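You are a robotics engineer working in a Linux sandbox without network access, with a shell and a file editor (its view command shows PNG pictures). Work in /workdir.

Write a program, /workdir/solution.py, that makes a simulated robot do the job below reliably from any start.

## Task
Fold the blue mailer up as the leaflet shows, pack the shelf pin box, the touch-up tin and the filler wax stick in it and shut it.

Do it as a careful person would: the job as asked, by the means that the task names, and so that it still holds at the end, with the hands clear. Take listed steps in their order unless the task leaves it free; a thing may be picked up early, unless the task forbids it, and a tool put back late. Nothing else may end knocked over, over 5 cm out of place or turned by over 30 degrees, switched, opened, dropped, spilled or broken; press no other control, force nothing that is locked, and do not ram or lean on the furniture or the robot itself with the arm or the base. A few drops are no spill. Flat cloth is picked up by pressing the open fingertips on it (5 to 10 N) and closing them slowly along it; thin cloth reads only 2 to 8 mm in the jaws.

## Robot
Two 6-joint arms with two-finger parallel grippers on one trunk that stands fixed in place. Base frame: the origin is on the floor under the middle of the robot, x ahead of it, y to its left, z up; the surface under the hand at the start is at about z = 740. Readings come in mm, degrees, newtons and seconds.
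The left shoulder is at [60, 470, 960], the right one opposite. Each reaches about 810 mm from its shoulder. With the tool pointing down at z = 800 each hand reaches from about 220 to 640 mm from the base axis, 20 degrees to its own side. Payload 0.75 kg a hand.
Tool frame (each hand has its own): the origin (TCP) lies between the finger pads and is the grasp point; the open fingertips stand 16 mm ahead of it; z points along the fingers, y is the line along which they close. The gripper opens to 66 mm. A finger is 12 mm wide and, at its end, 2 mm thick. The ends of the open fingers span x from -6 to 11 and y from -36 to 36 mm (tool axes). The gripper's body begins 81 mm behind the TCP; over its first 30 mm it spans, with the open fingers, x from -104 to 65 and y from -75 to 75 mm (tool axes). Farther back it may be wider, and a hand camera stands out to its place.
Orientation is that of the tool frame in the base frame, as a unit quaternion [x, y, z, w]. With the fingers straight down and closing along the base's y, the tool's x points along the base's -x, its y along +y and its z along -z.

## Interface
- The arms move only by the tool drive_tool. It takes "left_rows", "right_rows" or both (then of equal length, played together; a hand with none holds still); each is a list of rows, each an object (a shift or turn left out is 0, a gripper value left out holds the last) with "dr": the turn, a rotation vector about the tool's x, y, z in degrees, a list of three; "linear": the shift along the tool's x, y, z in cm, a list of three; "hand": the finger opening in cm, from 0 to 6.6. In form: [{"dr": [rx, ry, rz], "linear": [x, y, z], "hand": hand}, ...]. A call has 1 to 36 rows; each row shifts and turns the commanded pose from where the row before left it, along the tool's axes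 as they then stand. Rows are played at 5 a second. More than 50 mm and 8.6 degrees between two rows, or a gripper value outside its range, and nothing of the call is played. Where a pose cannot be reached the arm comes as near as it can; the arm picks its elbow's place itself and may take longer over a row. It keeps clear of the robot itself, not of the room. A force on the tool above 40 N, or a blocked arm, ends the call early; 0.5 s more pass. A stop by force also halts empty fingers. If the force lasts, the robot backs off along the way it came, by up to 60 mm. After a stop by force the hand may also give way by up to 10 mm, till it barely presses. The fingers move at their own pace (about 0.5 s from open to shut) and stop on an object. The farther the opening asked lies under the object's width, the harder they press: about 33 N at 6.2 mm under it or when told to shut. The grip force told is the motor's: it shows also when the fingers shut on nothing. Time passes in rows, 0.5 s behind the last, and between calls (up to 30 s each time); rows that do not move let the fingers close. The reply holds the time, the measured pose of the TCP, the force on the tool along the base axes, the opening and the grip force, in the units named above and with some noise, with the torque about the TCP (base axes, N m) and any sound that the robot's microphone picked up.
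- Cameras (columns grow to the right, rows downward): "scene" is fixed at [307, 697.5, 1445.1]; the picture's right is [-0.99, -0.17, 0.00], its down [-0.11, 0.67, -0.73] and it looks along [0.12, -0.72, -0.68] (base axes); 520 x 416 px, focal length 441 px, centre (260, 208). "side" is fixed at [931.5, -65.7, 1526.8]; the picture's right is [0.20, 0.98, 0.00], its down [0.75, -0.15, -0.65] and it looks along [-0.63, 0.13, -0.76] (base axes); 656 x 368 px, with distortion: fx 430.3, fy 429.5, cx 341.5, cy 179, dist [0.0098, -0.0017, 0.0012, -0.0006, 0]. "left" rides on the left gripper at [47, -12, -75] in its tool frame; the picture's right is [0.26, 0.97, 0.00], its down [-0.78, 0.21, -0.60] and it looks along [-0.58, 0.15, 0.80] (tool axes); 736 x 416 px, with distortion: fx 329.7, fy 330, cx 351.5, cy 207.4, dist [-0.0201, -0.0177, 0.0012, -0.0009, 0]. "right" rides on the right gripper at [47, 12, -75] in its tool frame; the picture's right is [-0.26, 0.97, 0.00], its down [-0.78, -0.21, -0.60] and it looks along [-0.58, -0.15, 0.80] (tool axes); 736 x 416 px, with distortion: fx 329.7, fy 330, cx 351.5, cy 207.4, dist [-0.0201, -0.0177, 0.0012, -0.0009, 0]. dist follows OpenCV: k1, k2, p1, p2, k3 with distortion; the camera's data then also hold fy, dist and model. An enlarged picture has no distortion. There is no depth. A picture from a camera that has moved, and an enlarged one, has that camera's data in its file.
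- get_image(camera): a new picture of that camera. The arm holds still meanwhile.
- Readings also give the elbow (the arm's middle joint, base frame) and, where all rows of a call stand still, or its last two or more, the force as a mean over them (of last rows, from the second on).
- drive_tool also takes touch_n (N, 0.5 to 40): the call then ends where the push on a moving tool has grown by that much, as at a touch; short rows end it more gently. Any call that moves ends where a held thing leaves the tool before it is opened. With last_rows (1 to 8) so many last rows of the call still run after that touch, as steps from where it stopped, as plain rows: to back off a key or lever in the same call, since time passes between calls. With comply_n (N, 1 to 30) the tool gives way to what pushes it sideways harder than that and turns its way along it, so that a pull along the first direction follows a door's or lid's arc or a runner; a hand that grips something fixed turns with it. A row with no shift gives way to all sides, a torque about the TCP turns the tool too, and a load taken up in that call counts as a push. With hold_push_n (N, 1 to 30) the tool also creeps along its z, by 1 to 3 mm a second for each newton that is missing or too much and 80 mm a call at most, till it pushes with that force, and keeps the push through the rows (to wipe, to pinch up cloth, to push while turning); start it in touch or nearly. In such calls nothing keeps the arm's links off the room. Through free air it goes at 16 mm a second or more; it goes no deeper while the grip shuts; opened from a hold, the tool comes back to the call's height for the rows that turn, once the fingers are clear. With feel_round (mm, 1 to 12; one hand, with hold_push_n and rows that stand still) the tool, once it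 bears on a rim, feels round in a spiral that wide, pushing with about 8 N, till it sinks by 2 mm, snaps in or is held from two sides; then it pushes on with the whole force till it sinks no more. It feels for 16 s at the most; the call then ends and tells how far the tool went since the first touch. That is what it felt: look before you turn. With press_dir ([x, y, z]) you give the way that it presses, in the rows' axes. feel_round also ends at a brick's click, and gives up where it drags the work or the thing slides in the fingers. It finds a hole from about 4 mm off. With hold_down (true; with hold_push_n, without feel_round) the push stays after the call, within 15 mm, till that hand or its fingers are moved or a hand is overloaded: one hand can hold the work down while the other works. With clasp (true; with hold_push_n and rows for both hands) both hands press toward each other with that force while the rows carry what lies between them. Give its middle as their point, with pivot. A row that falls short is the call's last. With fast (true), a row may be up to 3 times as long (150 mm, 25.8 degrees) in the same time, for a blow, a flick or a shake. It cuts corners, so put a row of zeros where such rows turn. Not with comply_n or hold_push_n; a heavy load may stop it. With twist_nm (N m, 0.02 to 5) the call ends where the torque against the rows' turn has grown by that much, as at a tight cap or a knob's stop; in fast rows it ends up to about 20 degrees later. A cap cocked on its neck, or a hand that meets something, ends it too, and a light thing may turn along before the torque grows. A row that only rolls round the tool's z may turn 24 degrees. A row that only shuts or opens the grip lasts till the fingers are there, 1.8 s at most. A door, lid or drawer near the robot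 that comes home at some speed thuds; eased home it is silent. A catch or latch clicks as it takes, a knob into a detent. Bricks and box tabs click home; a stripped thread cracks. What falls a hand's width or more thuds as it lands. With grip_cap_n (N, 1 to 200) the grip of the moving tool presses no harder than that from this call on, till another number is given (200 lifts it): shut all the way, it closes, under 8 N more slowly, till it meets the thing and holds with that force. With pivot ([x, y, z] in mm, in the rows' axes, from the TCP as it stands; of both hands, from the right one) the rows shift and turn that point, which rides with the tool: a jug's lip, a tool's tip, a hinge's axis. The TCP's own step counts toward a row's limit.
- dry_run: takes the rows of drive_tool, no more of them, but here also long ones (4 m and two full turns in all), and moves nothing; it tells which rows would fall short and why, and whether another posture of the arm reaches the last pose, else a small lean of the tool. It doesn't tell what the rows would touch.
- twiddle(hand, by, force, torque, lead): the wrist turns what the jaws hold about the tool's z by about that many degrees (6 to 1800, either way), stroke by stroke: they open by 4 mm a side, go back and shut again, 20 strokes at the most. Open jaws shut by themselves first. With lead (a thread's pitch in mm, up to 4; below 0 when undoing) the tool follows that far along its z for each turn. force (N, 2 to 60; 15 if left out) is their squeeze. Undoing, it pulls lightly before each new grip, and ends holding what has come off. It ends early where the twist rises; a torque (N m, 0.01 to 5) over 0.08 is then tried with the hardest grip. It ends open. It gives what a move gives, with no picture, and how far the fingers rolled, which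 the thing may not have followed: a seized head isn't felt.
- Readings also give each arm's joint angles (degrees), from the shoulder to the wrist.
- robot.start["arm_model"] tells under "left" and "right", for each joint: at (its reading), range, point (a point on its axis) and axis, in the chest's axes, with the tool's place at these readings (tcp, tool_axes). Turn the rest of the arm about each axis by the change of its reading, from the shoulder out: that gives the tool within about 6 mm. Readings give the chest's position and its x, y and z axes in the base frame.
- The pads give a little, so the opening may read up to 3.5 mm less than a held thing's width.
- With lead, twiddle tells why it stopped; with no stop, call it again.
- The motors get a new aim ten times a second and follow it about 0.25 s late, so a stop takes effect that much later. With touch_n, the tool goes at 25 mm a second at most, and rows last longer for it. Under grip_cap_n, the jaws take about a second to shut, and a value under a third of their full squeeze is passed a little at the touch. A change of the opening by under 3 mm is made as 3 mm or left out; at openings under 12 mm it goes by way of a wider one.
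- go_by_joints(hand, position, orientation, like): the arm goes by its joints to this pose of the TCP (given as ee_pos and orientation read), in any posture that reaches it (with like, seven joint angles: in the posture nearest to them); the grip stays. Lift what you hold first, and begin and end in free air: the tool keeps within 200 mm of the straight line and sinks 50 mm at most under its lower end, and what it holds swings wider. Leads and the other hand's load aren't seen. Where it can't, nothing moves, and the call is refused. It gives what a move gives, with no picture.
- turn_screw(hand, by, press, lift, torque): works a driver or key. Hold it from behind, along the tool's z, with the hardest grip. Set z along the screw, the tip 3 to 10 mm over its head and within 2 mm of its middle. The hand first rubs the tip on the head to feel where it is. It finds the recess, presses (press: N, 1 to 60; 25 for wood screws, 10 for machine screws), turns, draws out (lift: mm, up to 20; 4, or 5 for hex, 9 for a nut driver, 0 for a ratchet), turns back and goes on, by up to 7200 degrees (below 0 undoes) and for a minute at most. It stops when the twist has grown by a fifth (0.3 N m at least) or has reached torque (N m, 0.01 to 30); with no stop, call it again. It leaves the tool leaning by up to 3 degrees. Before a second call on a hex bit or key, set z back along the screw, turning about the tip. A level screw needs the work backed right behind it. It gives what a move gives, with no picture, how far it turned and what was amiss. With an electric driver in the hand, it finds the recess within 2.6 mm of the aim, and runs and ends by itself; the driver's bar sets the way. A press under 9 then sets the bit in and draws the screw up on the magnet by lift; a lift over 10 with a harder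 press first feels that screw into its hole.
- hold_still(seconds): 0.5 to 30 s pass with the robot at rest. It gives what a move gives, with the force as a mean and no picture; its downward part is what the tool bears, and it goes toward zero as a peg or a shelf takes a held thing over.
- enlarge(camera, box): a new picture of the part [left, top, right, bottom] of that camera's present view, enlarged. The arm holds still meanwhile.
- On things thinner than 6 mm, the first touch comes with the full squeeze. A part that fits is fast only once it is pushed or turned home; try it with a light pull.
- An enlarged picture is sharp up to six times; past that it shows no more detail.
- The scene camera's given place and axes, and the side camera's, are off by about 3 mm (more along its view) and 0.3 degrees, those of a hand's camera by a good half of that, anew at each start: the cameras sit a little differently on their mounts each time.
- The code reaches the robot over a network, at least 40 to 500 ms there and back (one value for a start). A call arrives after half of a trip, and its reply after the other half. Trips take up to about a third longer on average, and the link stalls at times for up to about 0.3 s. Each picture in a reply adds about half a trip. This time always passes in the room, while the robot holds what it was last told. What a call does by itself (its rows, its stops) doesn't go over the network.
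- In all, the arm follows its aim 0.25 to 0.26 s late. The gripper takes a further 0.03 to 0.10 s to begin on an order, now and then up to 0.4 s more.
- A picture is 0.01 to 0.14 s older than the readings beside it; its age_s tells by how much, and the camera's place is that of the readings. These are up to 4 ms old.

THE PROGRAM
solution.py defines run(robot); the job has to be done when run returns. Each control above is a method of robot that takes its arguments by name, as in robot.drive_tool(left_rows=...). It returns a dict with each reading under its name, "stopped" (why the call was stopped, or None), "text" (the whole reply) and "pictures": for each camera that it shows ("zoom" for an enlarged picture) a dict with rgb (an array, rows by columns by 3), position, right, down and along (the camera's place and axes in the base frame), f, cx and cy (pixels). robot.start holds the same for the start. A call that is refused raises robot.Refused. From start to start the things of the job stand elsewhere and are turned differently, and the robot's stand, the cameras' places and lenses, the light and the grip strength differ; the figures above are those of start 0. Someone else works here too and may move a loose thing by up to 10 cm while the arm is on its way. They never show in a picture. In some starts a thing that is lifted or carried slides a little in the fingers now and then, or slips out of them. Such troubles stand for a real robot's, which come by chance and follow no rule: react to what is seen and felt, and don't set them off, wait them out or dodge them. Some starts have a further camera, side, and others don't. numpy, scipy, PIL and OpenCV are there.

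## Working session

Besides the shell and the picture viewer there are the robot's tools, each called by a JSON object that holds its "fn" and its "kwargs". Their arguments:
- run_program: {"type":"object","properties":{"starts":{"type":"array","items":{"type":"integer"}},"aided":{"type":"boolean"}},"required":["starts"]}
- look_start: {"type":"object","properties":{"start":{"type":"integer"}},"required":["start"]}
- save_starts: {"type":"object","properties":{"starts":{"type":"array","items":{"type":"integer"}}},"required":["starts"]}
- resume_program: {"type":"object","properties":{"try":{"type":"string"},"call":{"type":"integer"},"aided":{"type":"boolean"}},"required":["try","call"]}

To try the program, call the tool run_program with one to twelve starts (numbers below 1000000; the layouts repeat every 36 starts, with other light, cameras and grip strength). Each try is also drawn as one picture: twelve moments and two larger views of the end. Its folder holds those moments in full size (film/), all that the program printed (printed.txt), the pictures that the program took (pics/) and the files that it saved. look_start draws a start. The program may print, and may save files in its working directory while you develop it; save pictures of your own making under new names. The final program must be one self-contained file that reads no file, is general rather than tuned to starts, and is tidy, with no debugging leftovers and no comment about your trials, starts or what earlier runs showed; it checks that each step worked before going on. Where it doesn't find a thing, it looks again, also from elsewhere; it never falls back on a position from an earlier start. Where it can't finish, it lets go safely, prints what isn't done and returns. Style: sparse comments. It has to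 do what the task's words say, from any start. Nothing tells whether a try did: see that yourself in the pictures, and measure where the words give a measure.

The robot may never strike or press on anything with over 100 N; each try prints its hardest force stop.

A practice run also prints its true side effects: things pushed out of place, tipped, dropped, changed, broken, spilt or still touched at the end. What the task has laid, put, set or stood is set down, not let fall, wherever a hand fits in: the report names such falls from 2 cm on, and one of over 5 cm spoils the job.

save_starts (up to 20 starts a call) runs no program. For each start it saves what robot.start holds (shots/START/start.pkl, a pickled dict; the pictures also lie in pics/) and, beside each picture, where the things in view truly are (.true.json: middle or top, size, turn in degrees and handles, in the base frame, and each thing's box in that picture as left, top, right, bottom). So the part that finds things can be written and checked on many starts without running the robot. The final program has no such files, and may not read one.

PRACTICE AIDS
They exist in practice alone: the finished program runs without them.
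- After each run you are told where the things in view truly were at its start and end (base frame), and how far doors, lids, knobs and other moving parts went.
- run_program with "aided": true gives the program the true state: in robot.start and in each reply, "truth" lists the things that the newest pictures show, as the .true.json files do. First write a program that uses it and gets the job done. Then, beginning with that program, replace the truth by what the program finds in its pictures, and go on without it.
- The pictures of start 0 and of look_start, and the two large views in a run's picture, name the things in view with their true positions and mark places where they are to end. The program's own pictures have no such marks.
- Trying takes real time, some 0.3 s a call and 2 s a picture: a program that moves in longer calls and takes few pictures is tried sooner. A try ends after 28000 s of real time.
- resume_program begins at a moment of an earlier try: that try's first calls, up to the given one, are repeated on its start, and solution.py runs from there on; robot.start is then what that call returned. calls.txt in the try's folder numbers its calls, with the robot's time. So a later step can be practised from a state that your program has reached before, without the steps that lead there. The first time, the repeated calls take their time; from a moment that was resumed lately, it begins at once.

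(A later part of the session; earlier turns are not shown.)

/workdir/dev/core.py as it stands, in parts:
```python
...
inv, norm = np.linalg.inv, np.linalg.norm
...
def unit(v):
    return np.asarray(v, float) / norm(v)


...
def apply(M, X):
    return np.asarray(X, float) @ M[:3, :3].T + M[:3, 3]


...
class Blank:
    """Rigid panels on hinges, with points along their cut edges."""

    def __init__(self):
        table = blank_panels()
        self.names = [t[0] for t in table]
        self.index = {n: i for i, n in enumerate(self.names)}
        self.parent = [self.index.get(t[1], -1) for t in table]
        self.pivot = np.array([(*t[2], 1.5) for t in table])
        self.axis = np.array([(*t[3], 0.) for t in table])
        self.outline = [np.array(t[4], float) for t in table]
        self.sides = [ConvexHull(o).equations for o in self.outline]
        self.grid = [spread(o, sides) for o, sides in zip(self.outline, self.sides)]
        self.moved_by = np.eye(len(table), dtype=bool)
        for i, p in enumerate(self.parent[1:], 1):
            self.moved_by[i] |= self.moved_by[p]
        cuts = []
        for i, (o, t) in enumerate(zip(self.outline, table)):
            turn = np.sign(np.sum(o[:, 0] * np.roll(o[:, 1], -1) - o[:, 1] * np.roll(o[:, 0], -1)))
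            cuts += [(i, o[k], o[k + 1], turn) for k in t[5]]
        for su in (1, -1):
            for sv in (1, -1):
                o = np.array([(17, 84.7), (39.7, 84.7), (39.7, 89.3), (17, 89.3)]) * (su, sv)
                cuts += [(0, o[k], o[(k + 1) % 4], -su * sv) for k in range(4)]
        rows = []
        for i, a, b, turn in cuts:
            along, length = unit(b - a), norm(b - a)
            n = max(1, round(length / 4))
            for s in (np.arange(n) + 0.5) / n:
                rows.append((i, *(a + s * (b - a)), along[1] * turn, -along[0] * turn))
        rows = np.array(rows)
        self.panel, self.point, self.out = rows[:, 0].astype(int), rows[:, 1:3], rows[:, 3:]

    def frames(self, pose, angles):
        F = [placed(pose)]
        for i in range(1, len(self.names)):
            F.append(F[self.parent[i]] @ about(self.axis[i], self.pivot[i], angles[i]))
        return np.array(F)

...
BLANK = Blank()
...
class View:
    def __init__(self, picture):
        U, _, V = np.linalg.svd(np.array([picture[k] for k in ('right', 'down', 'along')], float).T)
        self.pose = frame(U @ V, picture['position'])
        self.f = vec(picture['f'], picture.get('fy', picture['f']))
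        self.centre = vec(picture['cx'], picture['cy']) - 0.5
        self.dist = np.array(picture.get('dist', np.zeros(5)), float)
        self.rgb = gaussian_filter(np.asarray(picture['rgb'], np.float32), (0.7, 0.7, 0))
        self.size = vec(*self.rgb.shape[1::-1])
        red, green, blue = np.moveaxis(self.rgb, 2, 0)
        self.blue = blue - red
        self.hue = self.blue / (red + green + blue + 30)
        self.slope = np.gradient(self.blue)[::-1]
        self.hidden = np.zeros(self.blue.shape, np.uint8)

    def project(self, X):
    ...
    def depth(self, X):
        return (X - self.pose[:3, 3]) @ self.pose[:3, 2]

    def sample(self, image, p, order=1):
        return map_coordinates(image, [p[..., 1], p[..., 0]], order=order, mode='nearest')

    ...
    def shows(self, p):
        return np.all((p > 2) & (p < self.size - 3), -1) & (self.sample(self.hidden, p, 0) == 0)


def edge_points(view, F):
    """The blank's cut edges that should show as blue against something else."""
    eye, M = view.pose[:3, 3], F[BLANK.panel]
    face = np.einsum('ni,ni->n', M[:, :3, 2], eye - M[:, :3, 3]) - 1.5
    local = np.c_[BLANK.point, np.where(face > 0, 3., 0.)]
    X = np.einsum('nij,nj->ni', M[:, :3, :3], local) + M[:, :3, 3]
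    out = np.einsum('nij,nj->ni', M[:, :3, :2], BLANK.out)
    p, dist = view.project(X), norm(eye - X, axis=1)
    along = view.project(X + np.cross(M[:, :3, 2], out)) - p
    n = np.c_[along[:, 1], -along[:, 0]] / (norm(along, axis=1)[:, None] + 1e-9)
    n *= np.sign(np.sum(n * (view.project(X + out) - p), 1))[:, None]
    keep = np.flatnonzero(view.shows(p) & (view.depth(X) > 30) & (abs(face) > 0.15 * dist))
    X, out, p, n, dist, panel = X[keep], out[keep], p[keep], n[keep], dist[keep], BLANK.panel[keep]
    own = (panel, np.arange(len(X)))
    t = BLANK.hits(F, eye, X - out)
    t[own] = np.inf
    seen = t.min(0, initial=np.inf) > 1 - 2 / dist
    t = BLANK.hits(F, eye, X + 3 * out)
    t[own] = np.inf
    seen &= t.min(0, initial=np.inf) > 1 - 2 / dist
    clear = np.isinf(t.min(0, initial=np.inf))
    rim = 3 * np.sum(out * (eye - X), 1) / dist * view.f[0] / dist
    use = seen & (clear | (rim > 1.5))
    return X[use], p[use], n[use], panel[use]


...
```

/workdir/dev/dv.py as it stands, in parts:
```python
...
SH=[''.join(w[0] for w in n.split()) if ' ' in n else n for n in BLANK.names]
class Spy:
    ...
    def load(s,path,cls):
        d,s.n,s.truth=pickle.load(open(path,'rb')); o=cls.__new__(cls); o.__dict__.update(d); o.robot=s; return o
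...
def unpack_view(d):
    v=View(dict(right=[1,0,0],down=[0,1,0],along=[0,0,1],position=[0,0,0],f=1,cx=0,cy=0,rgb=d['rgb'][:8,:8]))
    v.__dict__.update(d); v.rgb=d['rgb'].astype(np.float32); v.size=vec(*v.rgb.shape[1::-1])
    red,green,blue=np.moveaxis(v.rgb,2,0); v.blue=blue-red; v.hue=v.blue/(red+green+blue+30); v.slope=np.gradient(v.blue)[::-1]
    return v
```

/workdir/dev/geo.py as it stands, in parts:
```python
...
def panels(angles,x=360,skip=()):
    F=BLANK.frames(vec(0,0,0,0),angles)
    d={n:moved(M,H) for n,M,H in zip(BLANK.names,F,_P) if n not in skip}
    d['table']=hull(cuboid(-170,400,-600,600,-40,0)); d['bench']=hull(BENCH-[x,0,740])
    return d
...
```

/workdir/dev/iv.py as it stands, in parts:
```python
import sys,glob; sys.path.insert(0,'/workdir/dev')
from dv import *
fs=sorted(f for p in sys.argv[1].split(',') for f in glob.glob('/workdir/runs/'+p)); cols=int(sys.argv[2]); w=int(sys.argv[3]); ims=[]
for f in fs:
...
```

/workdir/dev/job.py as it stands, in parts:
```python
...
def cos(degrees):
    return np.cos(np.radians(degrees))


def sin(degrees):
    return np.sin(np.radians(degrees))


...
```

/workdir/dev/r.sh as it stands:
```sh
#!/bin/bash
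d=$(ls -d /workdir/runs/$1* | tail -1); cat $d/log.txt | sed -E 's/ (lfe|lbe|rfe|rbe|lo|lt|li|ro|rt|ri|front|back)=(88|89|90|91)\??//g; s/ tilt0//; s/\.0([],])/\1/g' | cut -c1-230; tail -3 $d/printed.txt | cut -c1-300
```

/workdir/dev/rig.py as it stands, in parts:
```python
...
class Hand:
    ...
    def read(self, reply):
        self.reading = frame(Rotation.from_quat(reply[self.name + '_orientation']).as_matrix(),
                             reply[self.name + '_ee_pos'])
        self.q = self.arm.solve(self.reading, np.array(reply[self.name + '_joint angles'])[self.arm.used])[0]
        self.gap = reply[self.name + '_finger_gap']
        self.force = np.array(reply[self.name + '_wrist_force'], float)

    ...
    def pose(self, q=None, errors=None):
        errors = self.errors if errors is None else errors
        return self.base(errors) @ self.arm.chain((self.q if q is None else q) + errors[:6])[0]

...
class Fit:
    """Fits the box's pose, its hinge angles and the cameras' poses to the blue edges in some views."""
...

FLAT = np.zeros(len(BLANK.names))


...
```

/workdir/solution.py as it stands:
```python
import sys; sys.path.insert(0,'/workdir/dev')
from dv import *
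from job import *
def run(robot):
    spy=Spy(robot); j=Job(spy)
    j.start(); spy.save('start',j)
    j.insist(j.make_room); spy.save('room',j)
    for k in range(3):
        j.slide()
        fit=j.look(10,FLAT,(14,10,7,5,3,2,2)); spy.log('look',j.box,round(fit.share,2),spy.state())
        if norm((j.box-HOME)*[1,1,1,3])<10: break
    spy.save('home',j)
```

```bash
cd /workdir; cp -r dev /tmp/dev_058; python3 - <<'E'
s=open('dev/core.py').read()
a=s.index("        cuts = []\n"); b=s.index("    def frames(self")
s=s[:a]+'''        edges = []
        for i, (o, t) in enumerate(zip(self.outline, table)):
            turn = np.sign(np.sum(o[:, 0] * np.roll(o[:, 1], -1) - o[:, 1] * np.roll(o[:, 0], -1)))
            edges += [(i, o[k], o[(k + 1) % len(o)], turn, k in t[5]) for k in range(len(o))]
        for su in (1, -1):
            for sv in (1, -1):
                o = np.array([(17, 84.7), (39.7, 84.7), (39.7, 89.3), (17, 89.3)]) * (su, sv)
                edges += [(0, o[k], o[(k + 1) % 4], -su * sv, True) for k in range(4)]
        rows = []
        for i, a, b, turn, cut in edges:
            along, length = unit(b - a), norm(b - a)
            n = max(1, round(length / (4 if cut else 8)))
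            for s in (np.arange(n) + 0.5) / n:
                rows.append((i, *(a + s * (b - a)), along[1] * turn, -along[0] * turn, cut))
        rows = np.array(rows)
        self.panel, self.point, self.out, self.cut = rows[:, 0].astype(int), rows[:, 1:3], rows[:, 3:5], rows[:, 5] > 0

'''+s[b:]
s=s.replace("with points along their cut edges","with points along their edges")
s=s.replace("    def __init__(self, picture):\n        U, _, V = np.linalg.svd(np.array([picture","    def __init__(self, picture, white=1):\n        U, _, V = np.linalg.svd(np.array([picture")
s=s.replace("np.asarray(picture['rgb'], np.float32), (0.7, 0.7, 0))","np.float32(picture['rgb'] / np.asarray(white)), (0.7, 0.7, 0))")
s=s.replace('''def edge_points(view, F):
    """The blank's cut edges that should show as blue against something else."""''','''def edge_points(view, F, panels=None):
    """The blank's edges that should show as blue against something else."""''')
s=s.replace('''    keep = np.flatnonzero(view.shows(p) & (view.depth(X) > 30) & (abs(face) > 0.15 * dist))
''','''    keep = view.shows(p) & (view.depth(X) > 30) & (abs(face) > 0.15 * dist)
    keep = np.flatnonzero(keep if panels is None else keep & panels[BLANK.panel])
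''')
s=s.replace("use = seen & (clear | (rim > 1.5))","use = seen & (clear | (rim > 1.5) & BLANK.cut[keep])")
open('dev/core.py','w').write(s)
s=open('dev/rig.py').read()
s=s.replace('''FLAT = np.zeros(len(BLANK.names))
''','''class Match:
    """Scores a shape of the blank by the blue areas and blue edges that it explains in some views."""

    def __init__(self, views, centre):
        self.views, self.maps = views, []
        for view in views:
            scale = view.f[0] / norm(centre - view.pose[:3, 3])
            vote = np.clip((view.hue - 0.11) / 0.06, -1, 1) * (view.hidden == 0) / scale ** 2
            size = np.hypot(*view.slope)
            n = -np.stack(view.slope, -1) / (size[..., None] + 1e-6)
            p = np.argwhere(size > 2.5)[:, ::-1]
            n = n[p[:, 1], p[:, 0]]
            inner, outer = view.sample(view.hue, p - 2.5 * n), np.minimum(*[view.sample(view.hue, p + s * n) for s in (1, 2)])
            edge = (inner > 0.1) & (outer < 0.75 * inner)
            edge &= size[p[:, 1], p[:, 0]] >= np.maximum(view.sample(size, p + n), view.sample(size, p - n))
            near = []
            for angle in np.arange(16) * np.pi / 8:
                x, y = p[edge & (n @ (np.cos(angle), np.sin(angle)) > 0.92)].T
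                free = np.ones(size.shape, np.uint8)
                free[y, x] = 0
                near.append(np.exp(-0.5 * (cv2.distanceTransform(free, cv2.DIST_L2, 3) / (0.7 + 1.6 * scale)) ** 2))
            self.maps.append((vote.astype(np.float32), np.array(near)))

    def areas(self, F):
        total = 0
        for view, (vote, _) in zip(self.views, self.maps):
            shape = np.zeros(vote.shape, np.uint8)
            for M, corners in zip(F, BLANK.corners):
                cv2.fillConvexPoly(shape, cv2.convexHull(np.int32(8 * view.project(apply(M, corners)))), 1, shift=3)
            total += vote[shape > 0].sum()
        return total

    def edges(self, F):
        total = 0
        for view, (_, near) in zip(self.views, self.maps):
            _, p, n, _ = edge_points(view, F)
            x, y = np.round(p).astype(int).T
            total += np.sum(near[np.round(np.arctan2(n[:, 1], n[:, 0]) * 8 / np.pi).astype(int) % 16, y, x] - 0.4)
        return total

    def score(self, pose, angles):
        F = BLANK.frames(pose, angles)
        return self.areas(F) / 60 + self.edges(F)


FLAT = np.zeros(len(BLANK.names))
''')
open('dev/rig.py','w').write(s)
s=open('dev/core.py').read()
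s=s.replace("        self.grid = [","        self.corners = [np.array([(*p, w) for p in o for w in (0.5, 2.5)]) for o in self.outline]\n        self.grid = [")
open('dev/core.py','w').write(s)
E
cat > /tmp/t7.py <<'E'
import sys,glob,time; sys.path.insert(0,'/workdir/dev')
from dv import *
cases={'024*/v*one':['front'],'028*/v*front':['front','left front ear'],'028*/v*wing':['left wing'],'028*/v*lid':['back','lid'],'029*/v*back':['back','lid','left back ear','right back ear','right front ear'],'044*/v*e2':['right front ear','right back ear','front','back'],'049*/v*crack':['right outer','right top','right inner'],'050*/v*box':['lid','left wing','tuck'],'053*/v*flaps':['lid','left wing','right wing','tuck'],'054*/v*end':['lid','tuck'],'055*/v*end':['lid']}
for pat,hs in cases.items():
    f=sorted(glob.glob('/workdir/runs/'+pat+'.pkl'))[-1]; d=pickle.load(open(f,'rb')); views=[unpack_view(v) for v in d['views']]
    fit=Fit(views,d['box'],d['angles'],2,np.full(17,1.),(0.2,0.0002),(4,3,2,2))
    out=f'{pat} {[v.name for v in views]} {fit.share:.2f}'
    for vs in (views,views[-2:-1]):
        m=Match(vs,d['box'][:3]); t0=time.time(); out+=' ||'
        for h in hs:
            i=BLANK.index[h]; g=np.arange(-70,130,3.); S=[]
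            for a in g:
                an=d['angles'].copy(); an[i]=a; F=BLANK.frames(fit.pose,an); S.append((m.areas(F)/60,m.edges(F)))
            S=np.array(S); T=S.sum(1); k=T.argmax(); far=abs(g-g[k])>12
            out+=f" {SH[i]} {d['angles'][i]:.0f}{'' if h in d['fresh'] else '?'}>{g[k]:.0f}(m{T[k]-T[far].max():.0f})"
    print(out,f'{(time.time()-t0)/len(hs)/len(g)*1000:.0f}ms')
E
python3 /tmp/t7.py
```

```text
024*/v*one ['left', 'scene', 'side'] 0.88 || front 14>14(m153) || front 14>14(m43) 4ms
028*/v*front ['left', 'scene', 'side'] 0.90 || front 88>89(m154) lfe -16>-16(m47) || front 88>89(m58) lfe -16>-16(m19) 4ms
028*/v*wing ['scene', 'side'] 0.91 || lw 20>20(m16) || lw 20>20(m9) 5ms
028*/v*lid ['left', 'scene', 'side'] 0.81 || back 44>44(m773) lid 1>2(m517) || back 44>44(m168) lid 1>2(m107) 3ms
029*/v*back ['left', 'scene', 'side'] 0.65 || back 102?>83(m478) lid -52>-70(m171) lbe -16>-19(m1) rbe -16>-22(m5) rfe -16>-16(m53) || back 102?>83(m110) lid -52>-70(m31) lbe -16>-19(m1) rbe -16>-43(m0) rfe -16>-16(m20) 4ms
044*/v*e2 ['scene', 'side'] 0.85 || rfe 99?>98(m6) rbe 97>98(m9) front 88>89(m77) back 88?>89(m386) || rfe 99?>101(m5) rbe 97>98(m6) front 88>89(m30) back 88?>89(m143) 4ms
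049*/v*crack ['scene', 'side'] 0.86 || ro 0>2(m110) rt 10>11(m37) ri -1>2(m33) || ro 0>2(m28) rt 10>11(m12) ri -1>-1(m11) 4ms
050*/v*box ['scene', 'side'] 0.82 || lid -54?>-55(m309) lw 15>17(m38) tuck 0?>2(m110) || lid -54?>-55(m149) lw 15>41(m0) tuck 0?>2(m23) 5ms
053*/v*flaps ['scene', 'side'] 0.83 || lid -58>-58(m330) lw 89>89(m39) rw 90>89(m33) tuck 59>59(m116) || lid -58>-58(m186) lw 89>-34(m1) rw 90>89(m15) tuck 59>59(m49) 5ms
054*/v*end ['scene', 'side'] 0.82 || lid 49>47(m168) tuck 47>47(m76) || lid 49>50(m29) tuck 47>47(m19) 5ms
055*/v*end ['scene', 'side'] 0.71 || lid 91>89(m13) || lid 91>83(m10) 5ms
```

```bash
cd /workdir
for r in 028 029 040 044 049 050 051 053; do echo "== $r"; tail -n +6 runs/${r}_start2/solution.py | grep -v "^ *L,Rr=" | cut -c1-210; done; dev/r.sh 028 | grep -i "look\|crease" | cut -c1-150; dev/r.sh 029 | grep -i "look" | cut -c1-150
```

```text
== 028
    j.hold_floor(Rr,62,-50,lean(90,35))
    j.push_front(150); tlook(j,'front',[L],front=90)
    j.ease(Rr,90)
    spy.save('front',j)
    j.crack_wing(); tlook(j,'wing',left_wing=24)
    j.hold_floor(Rr,-22,-10,lean(180,0))
    spy.save('wing',j)
    j.lift_lid(); tlook(j,'lid',[L],back=42)
    spy.save('lid',j)
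    j.fold_back(152); tlook(j,'back',[L])
    spy.save('back',j)
== 029
    j.fold_back(150); tlook(j,'back',[L],back=92,lid=-55,left_back_ear=-22,right_back_ear=-22)
    spy.save('back',j)
    for h,o in ((L,Rr),(Rr,L)):
        j.move(h,shifted(h.pose(h.aim),vec(-20,40*h.sign,60,0,0,0)))
        j.park(h)
        j.hold_floor(o,-15,-40*h.sign,lean(180,0),grip=36)
        for end in (-1,1):
            j.fold_ear(h,end,158); tlook(j,'ear',[h])
        j.ease(o,110); j.park(h)
        spy.save(h.name+'ears',j)
== 040
    j.ease(Rr,100); j.hold_box(Rr); j.move(L,shifted(L.pose(L.aim),vec(0,0,60,0,0,0))); tlook(j,"h")
    j.swing(L,j.put(lean(-90,20,-90),[0,170,110])); j.right_wall(L,-1); j.right_wall(L,1); tlook(j,'right',back=88)
    if j.angle('back')<78: return
    j.swing(L,j.put(lean(-90,42,-90),[0,250,80]))
    spy.save('right',j)
    try: j.roll_side(L)
    except Stuck as e: spy.log(e)
    tlook(j,'roll',[L])
    spy.save('roll',j)
== 044
    j.park(Rr)
    j.press_rim(L); tlook(j,'rim')
    j.swing(L,j.astride(L,100),30); j.move(L,j.astride(L,35)); j.move(L,*[j.astride(L,35)]*4,grip=0)
    j.box=vec(360,0,740,0); j.move(L,j.astride(L,35),speed=8); j.move(L,j.astride(L,35),push=-12*UP)
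    tlook(j,'moved')
    j.fold_ear(Rr,-1,158); tlook(j,'e1',right_front_ear=94)
    j.fold_ear(Rr,1,158); tlook(j,'e2',right_back_ear=94)
    spy.save('ears',j)
    j.move(L,*[j.astride(L,w) for w in (35,35,35,100)],grip=26); j.hold_box(L); tlook(j,'held')
    j.crack_side(Rr); tlook(j,'crack',right_top=10)
    if j.angle('right top')+j.angle('right inner')<5: return
    spy.save('crack',j)
    j.roll_side(Rr); j.park(L); tlook(j,'rolled'); j.press_rim(Rr); j.park(Rr); tlook(j,'box')
    spy.save('box',j)
== 049
    j.move(L,*[j.astride(L,w) for w in (35,35,35,100)],grip=26); j.hold_box(L); tlook(j,'held')
    j.crack_side(Rr); tlook(j,'crack',right_top=20)
    if j.angle('right top')+j.angle('right inner')+2*j.angle('right outer')<7: return
    spy.save('crack',j)
    j.roll_side(Rr); tlook(j,'seated'); spy.save('seated',j)
    j.ease(L,110); j.park(L); j.press_rim(Rr); j.park(Rr);  tlook(j,'box')
    spy.save('box',j)
== 050
    j.roll_side(Rr); tlook(j,'seated'); spy.save('seated',j)
    j.ease(L,110); j.park(L); j.press_rim(Rr); j.park(Rr);  tlook(j,'box')
    spy.save('box',j)
== 051
    j.hold_box(L,36); tlook(j,'held')
    j.bend_tuck(Rr); j.move(Rr,shifted(Rr.pose(Rr.aim),vec(0,-30,40,0,0,0))); j.park(Rr); tlook(j,'tuck',tuck=55)
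    spy.save('tuck',j)
    j.bend_wing(Rr); tlook(j,'wing',right_wing=50); spy.save('wing',j)
    if j.angle('right wing')<30: return
    j.squeeze_wing(Rr,148); j.park(Rr); tlook(j,'wing2',right_wing=90); spy.save('wing2',j)
== 053
    j.ease(L,110); j.park(L); j.hold_middle(Rr); tlook(j,'held')
    j.bend_wing(L); tlook(j,'wing',left_wing=50)
    if j.angle('left wing')<30: return
    j.squeeze_wing(L,148); j.park(L); j.ease(Rr,110); j.park(Rr); tlook(j,'flaps',left_wing=90); spy.save('flaps',j)
    j.hold_rim(Rr); tlook(j,'rim'); spy.save('rim',j)
    j.close_lid(L); j.park(L); tlook(j,'shut'); j.ease(Rr,60); j.park(Rr); j.call('hold_still',seconds=20); tlook(j,'end')
80 LOOK front [345.8   7.6 740.   -3.3] 0.91 T [345, 5, 741] -3.0 lfe=-16 rfe=-16 rbe=1
93 LOOK wing [346.2   7.7 740.   -3.4] 0.92 T [345, 5, 742] -3.0 lfe=-16? lw=20 rfe=-16? rbe=1
104 LOOK lid [345.8   7.6 740.   -3.5] 0.89 T [345, 5, 741] -3.0 back=44 lid=1 lfe=-16 lw=21 rfe=-16 rbe=1
125 LOOK back [337.9   9.3 740.   -3.8] 0.76 T [337, 7, 741] -4.0 back=99? lid=-49 lfe=-16? lbe=-44 lw=15 rfe=-16 rbe=-44
123 LOOK back [340.5   8.3 740.   -3.4] 0.69 T [339, 6, 741] -3.0 back=102? lid=-52 lfe=-16? lbe=-16 lw=15 rfe=-16 rbe=-16
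136 LOOK ear [340.4   8.8 740.   -3.4] 0.88 T [339, 6, 741] -3.0 front=74 back=82 lid=-52? lfe=94 lbe=-16 lw=15? rfe=-16 rbe=-16
144 LOOK ear [340.2   8.7 740.   -3.4] 0.88 T [339, 6, 741] -3.0 front=74 back=70 lid=-52? lfe=94 lbe=93 lw=15 rfe=-16 rbe=-16
159 LOOK ear [340.2   8.1 740.   -3.4] 0.87 T [339, 6, 741] -3.0 front=74 back=70 lid=-52 lfe=94 lbe=93 lw=15? rfe=-16 rbe=-16?
167 LOOK ear [340.2   8.1 740.   -3.4] 0.88 T [339, 6, 741] -3.0 front=74 back=70 lid=-52 lfe=94 lbe=93 lw=15? rfe=-16? rbe=-16?
```

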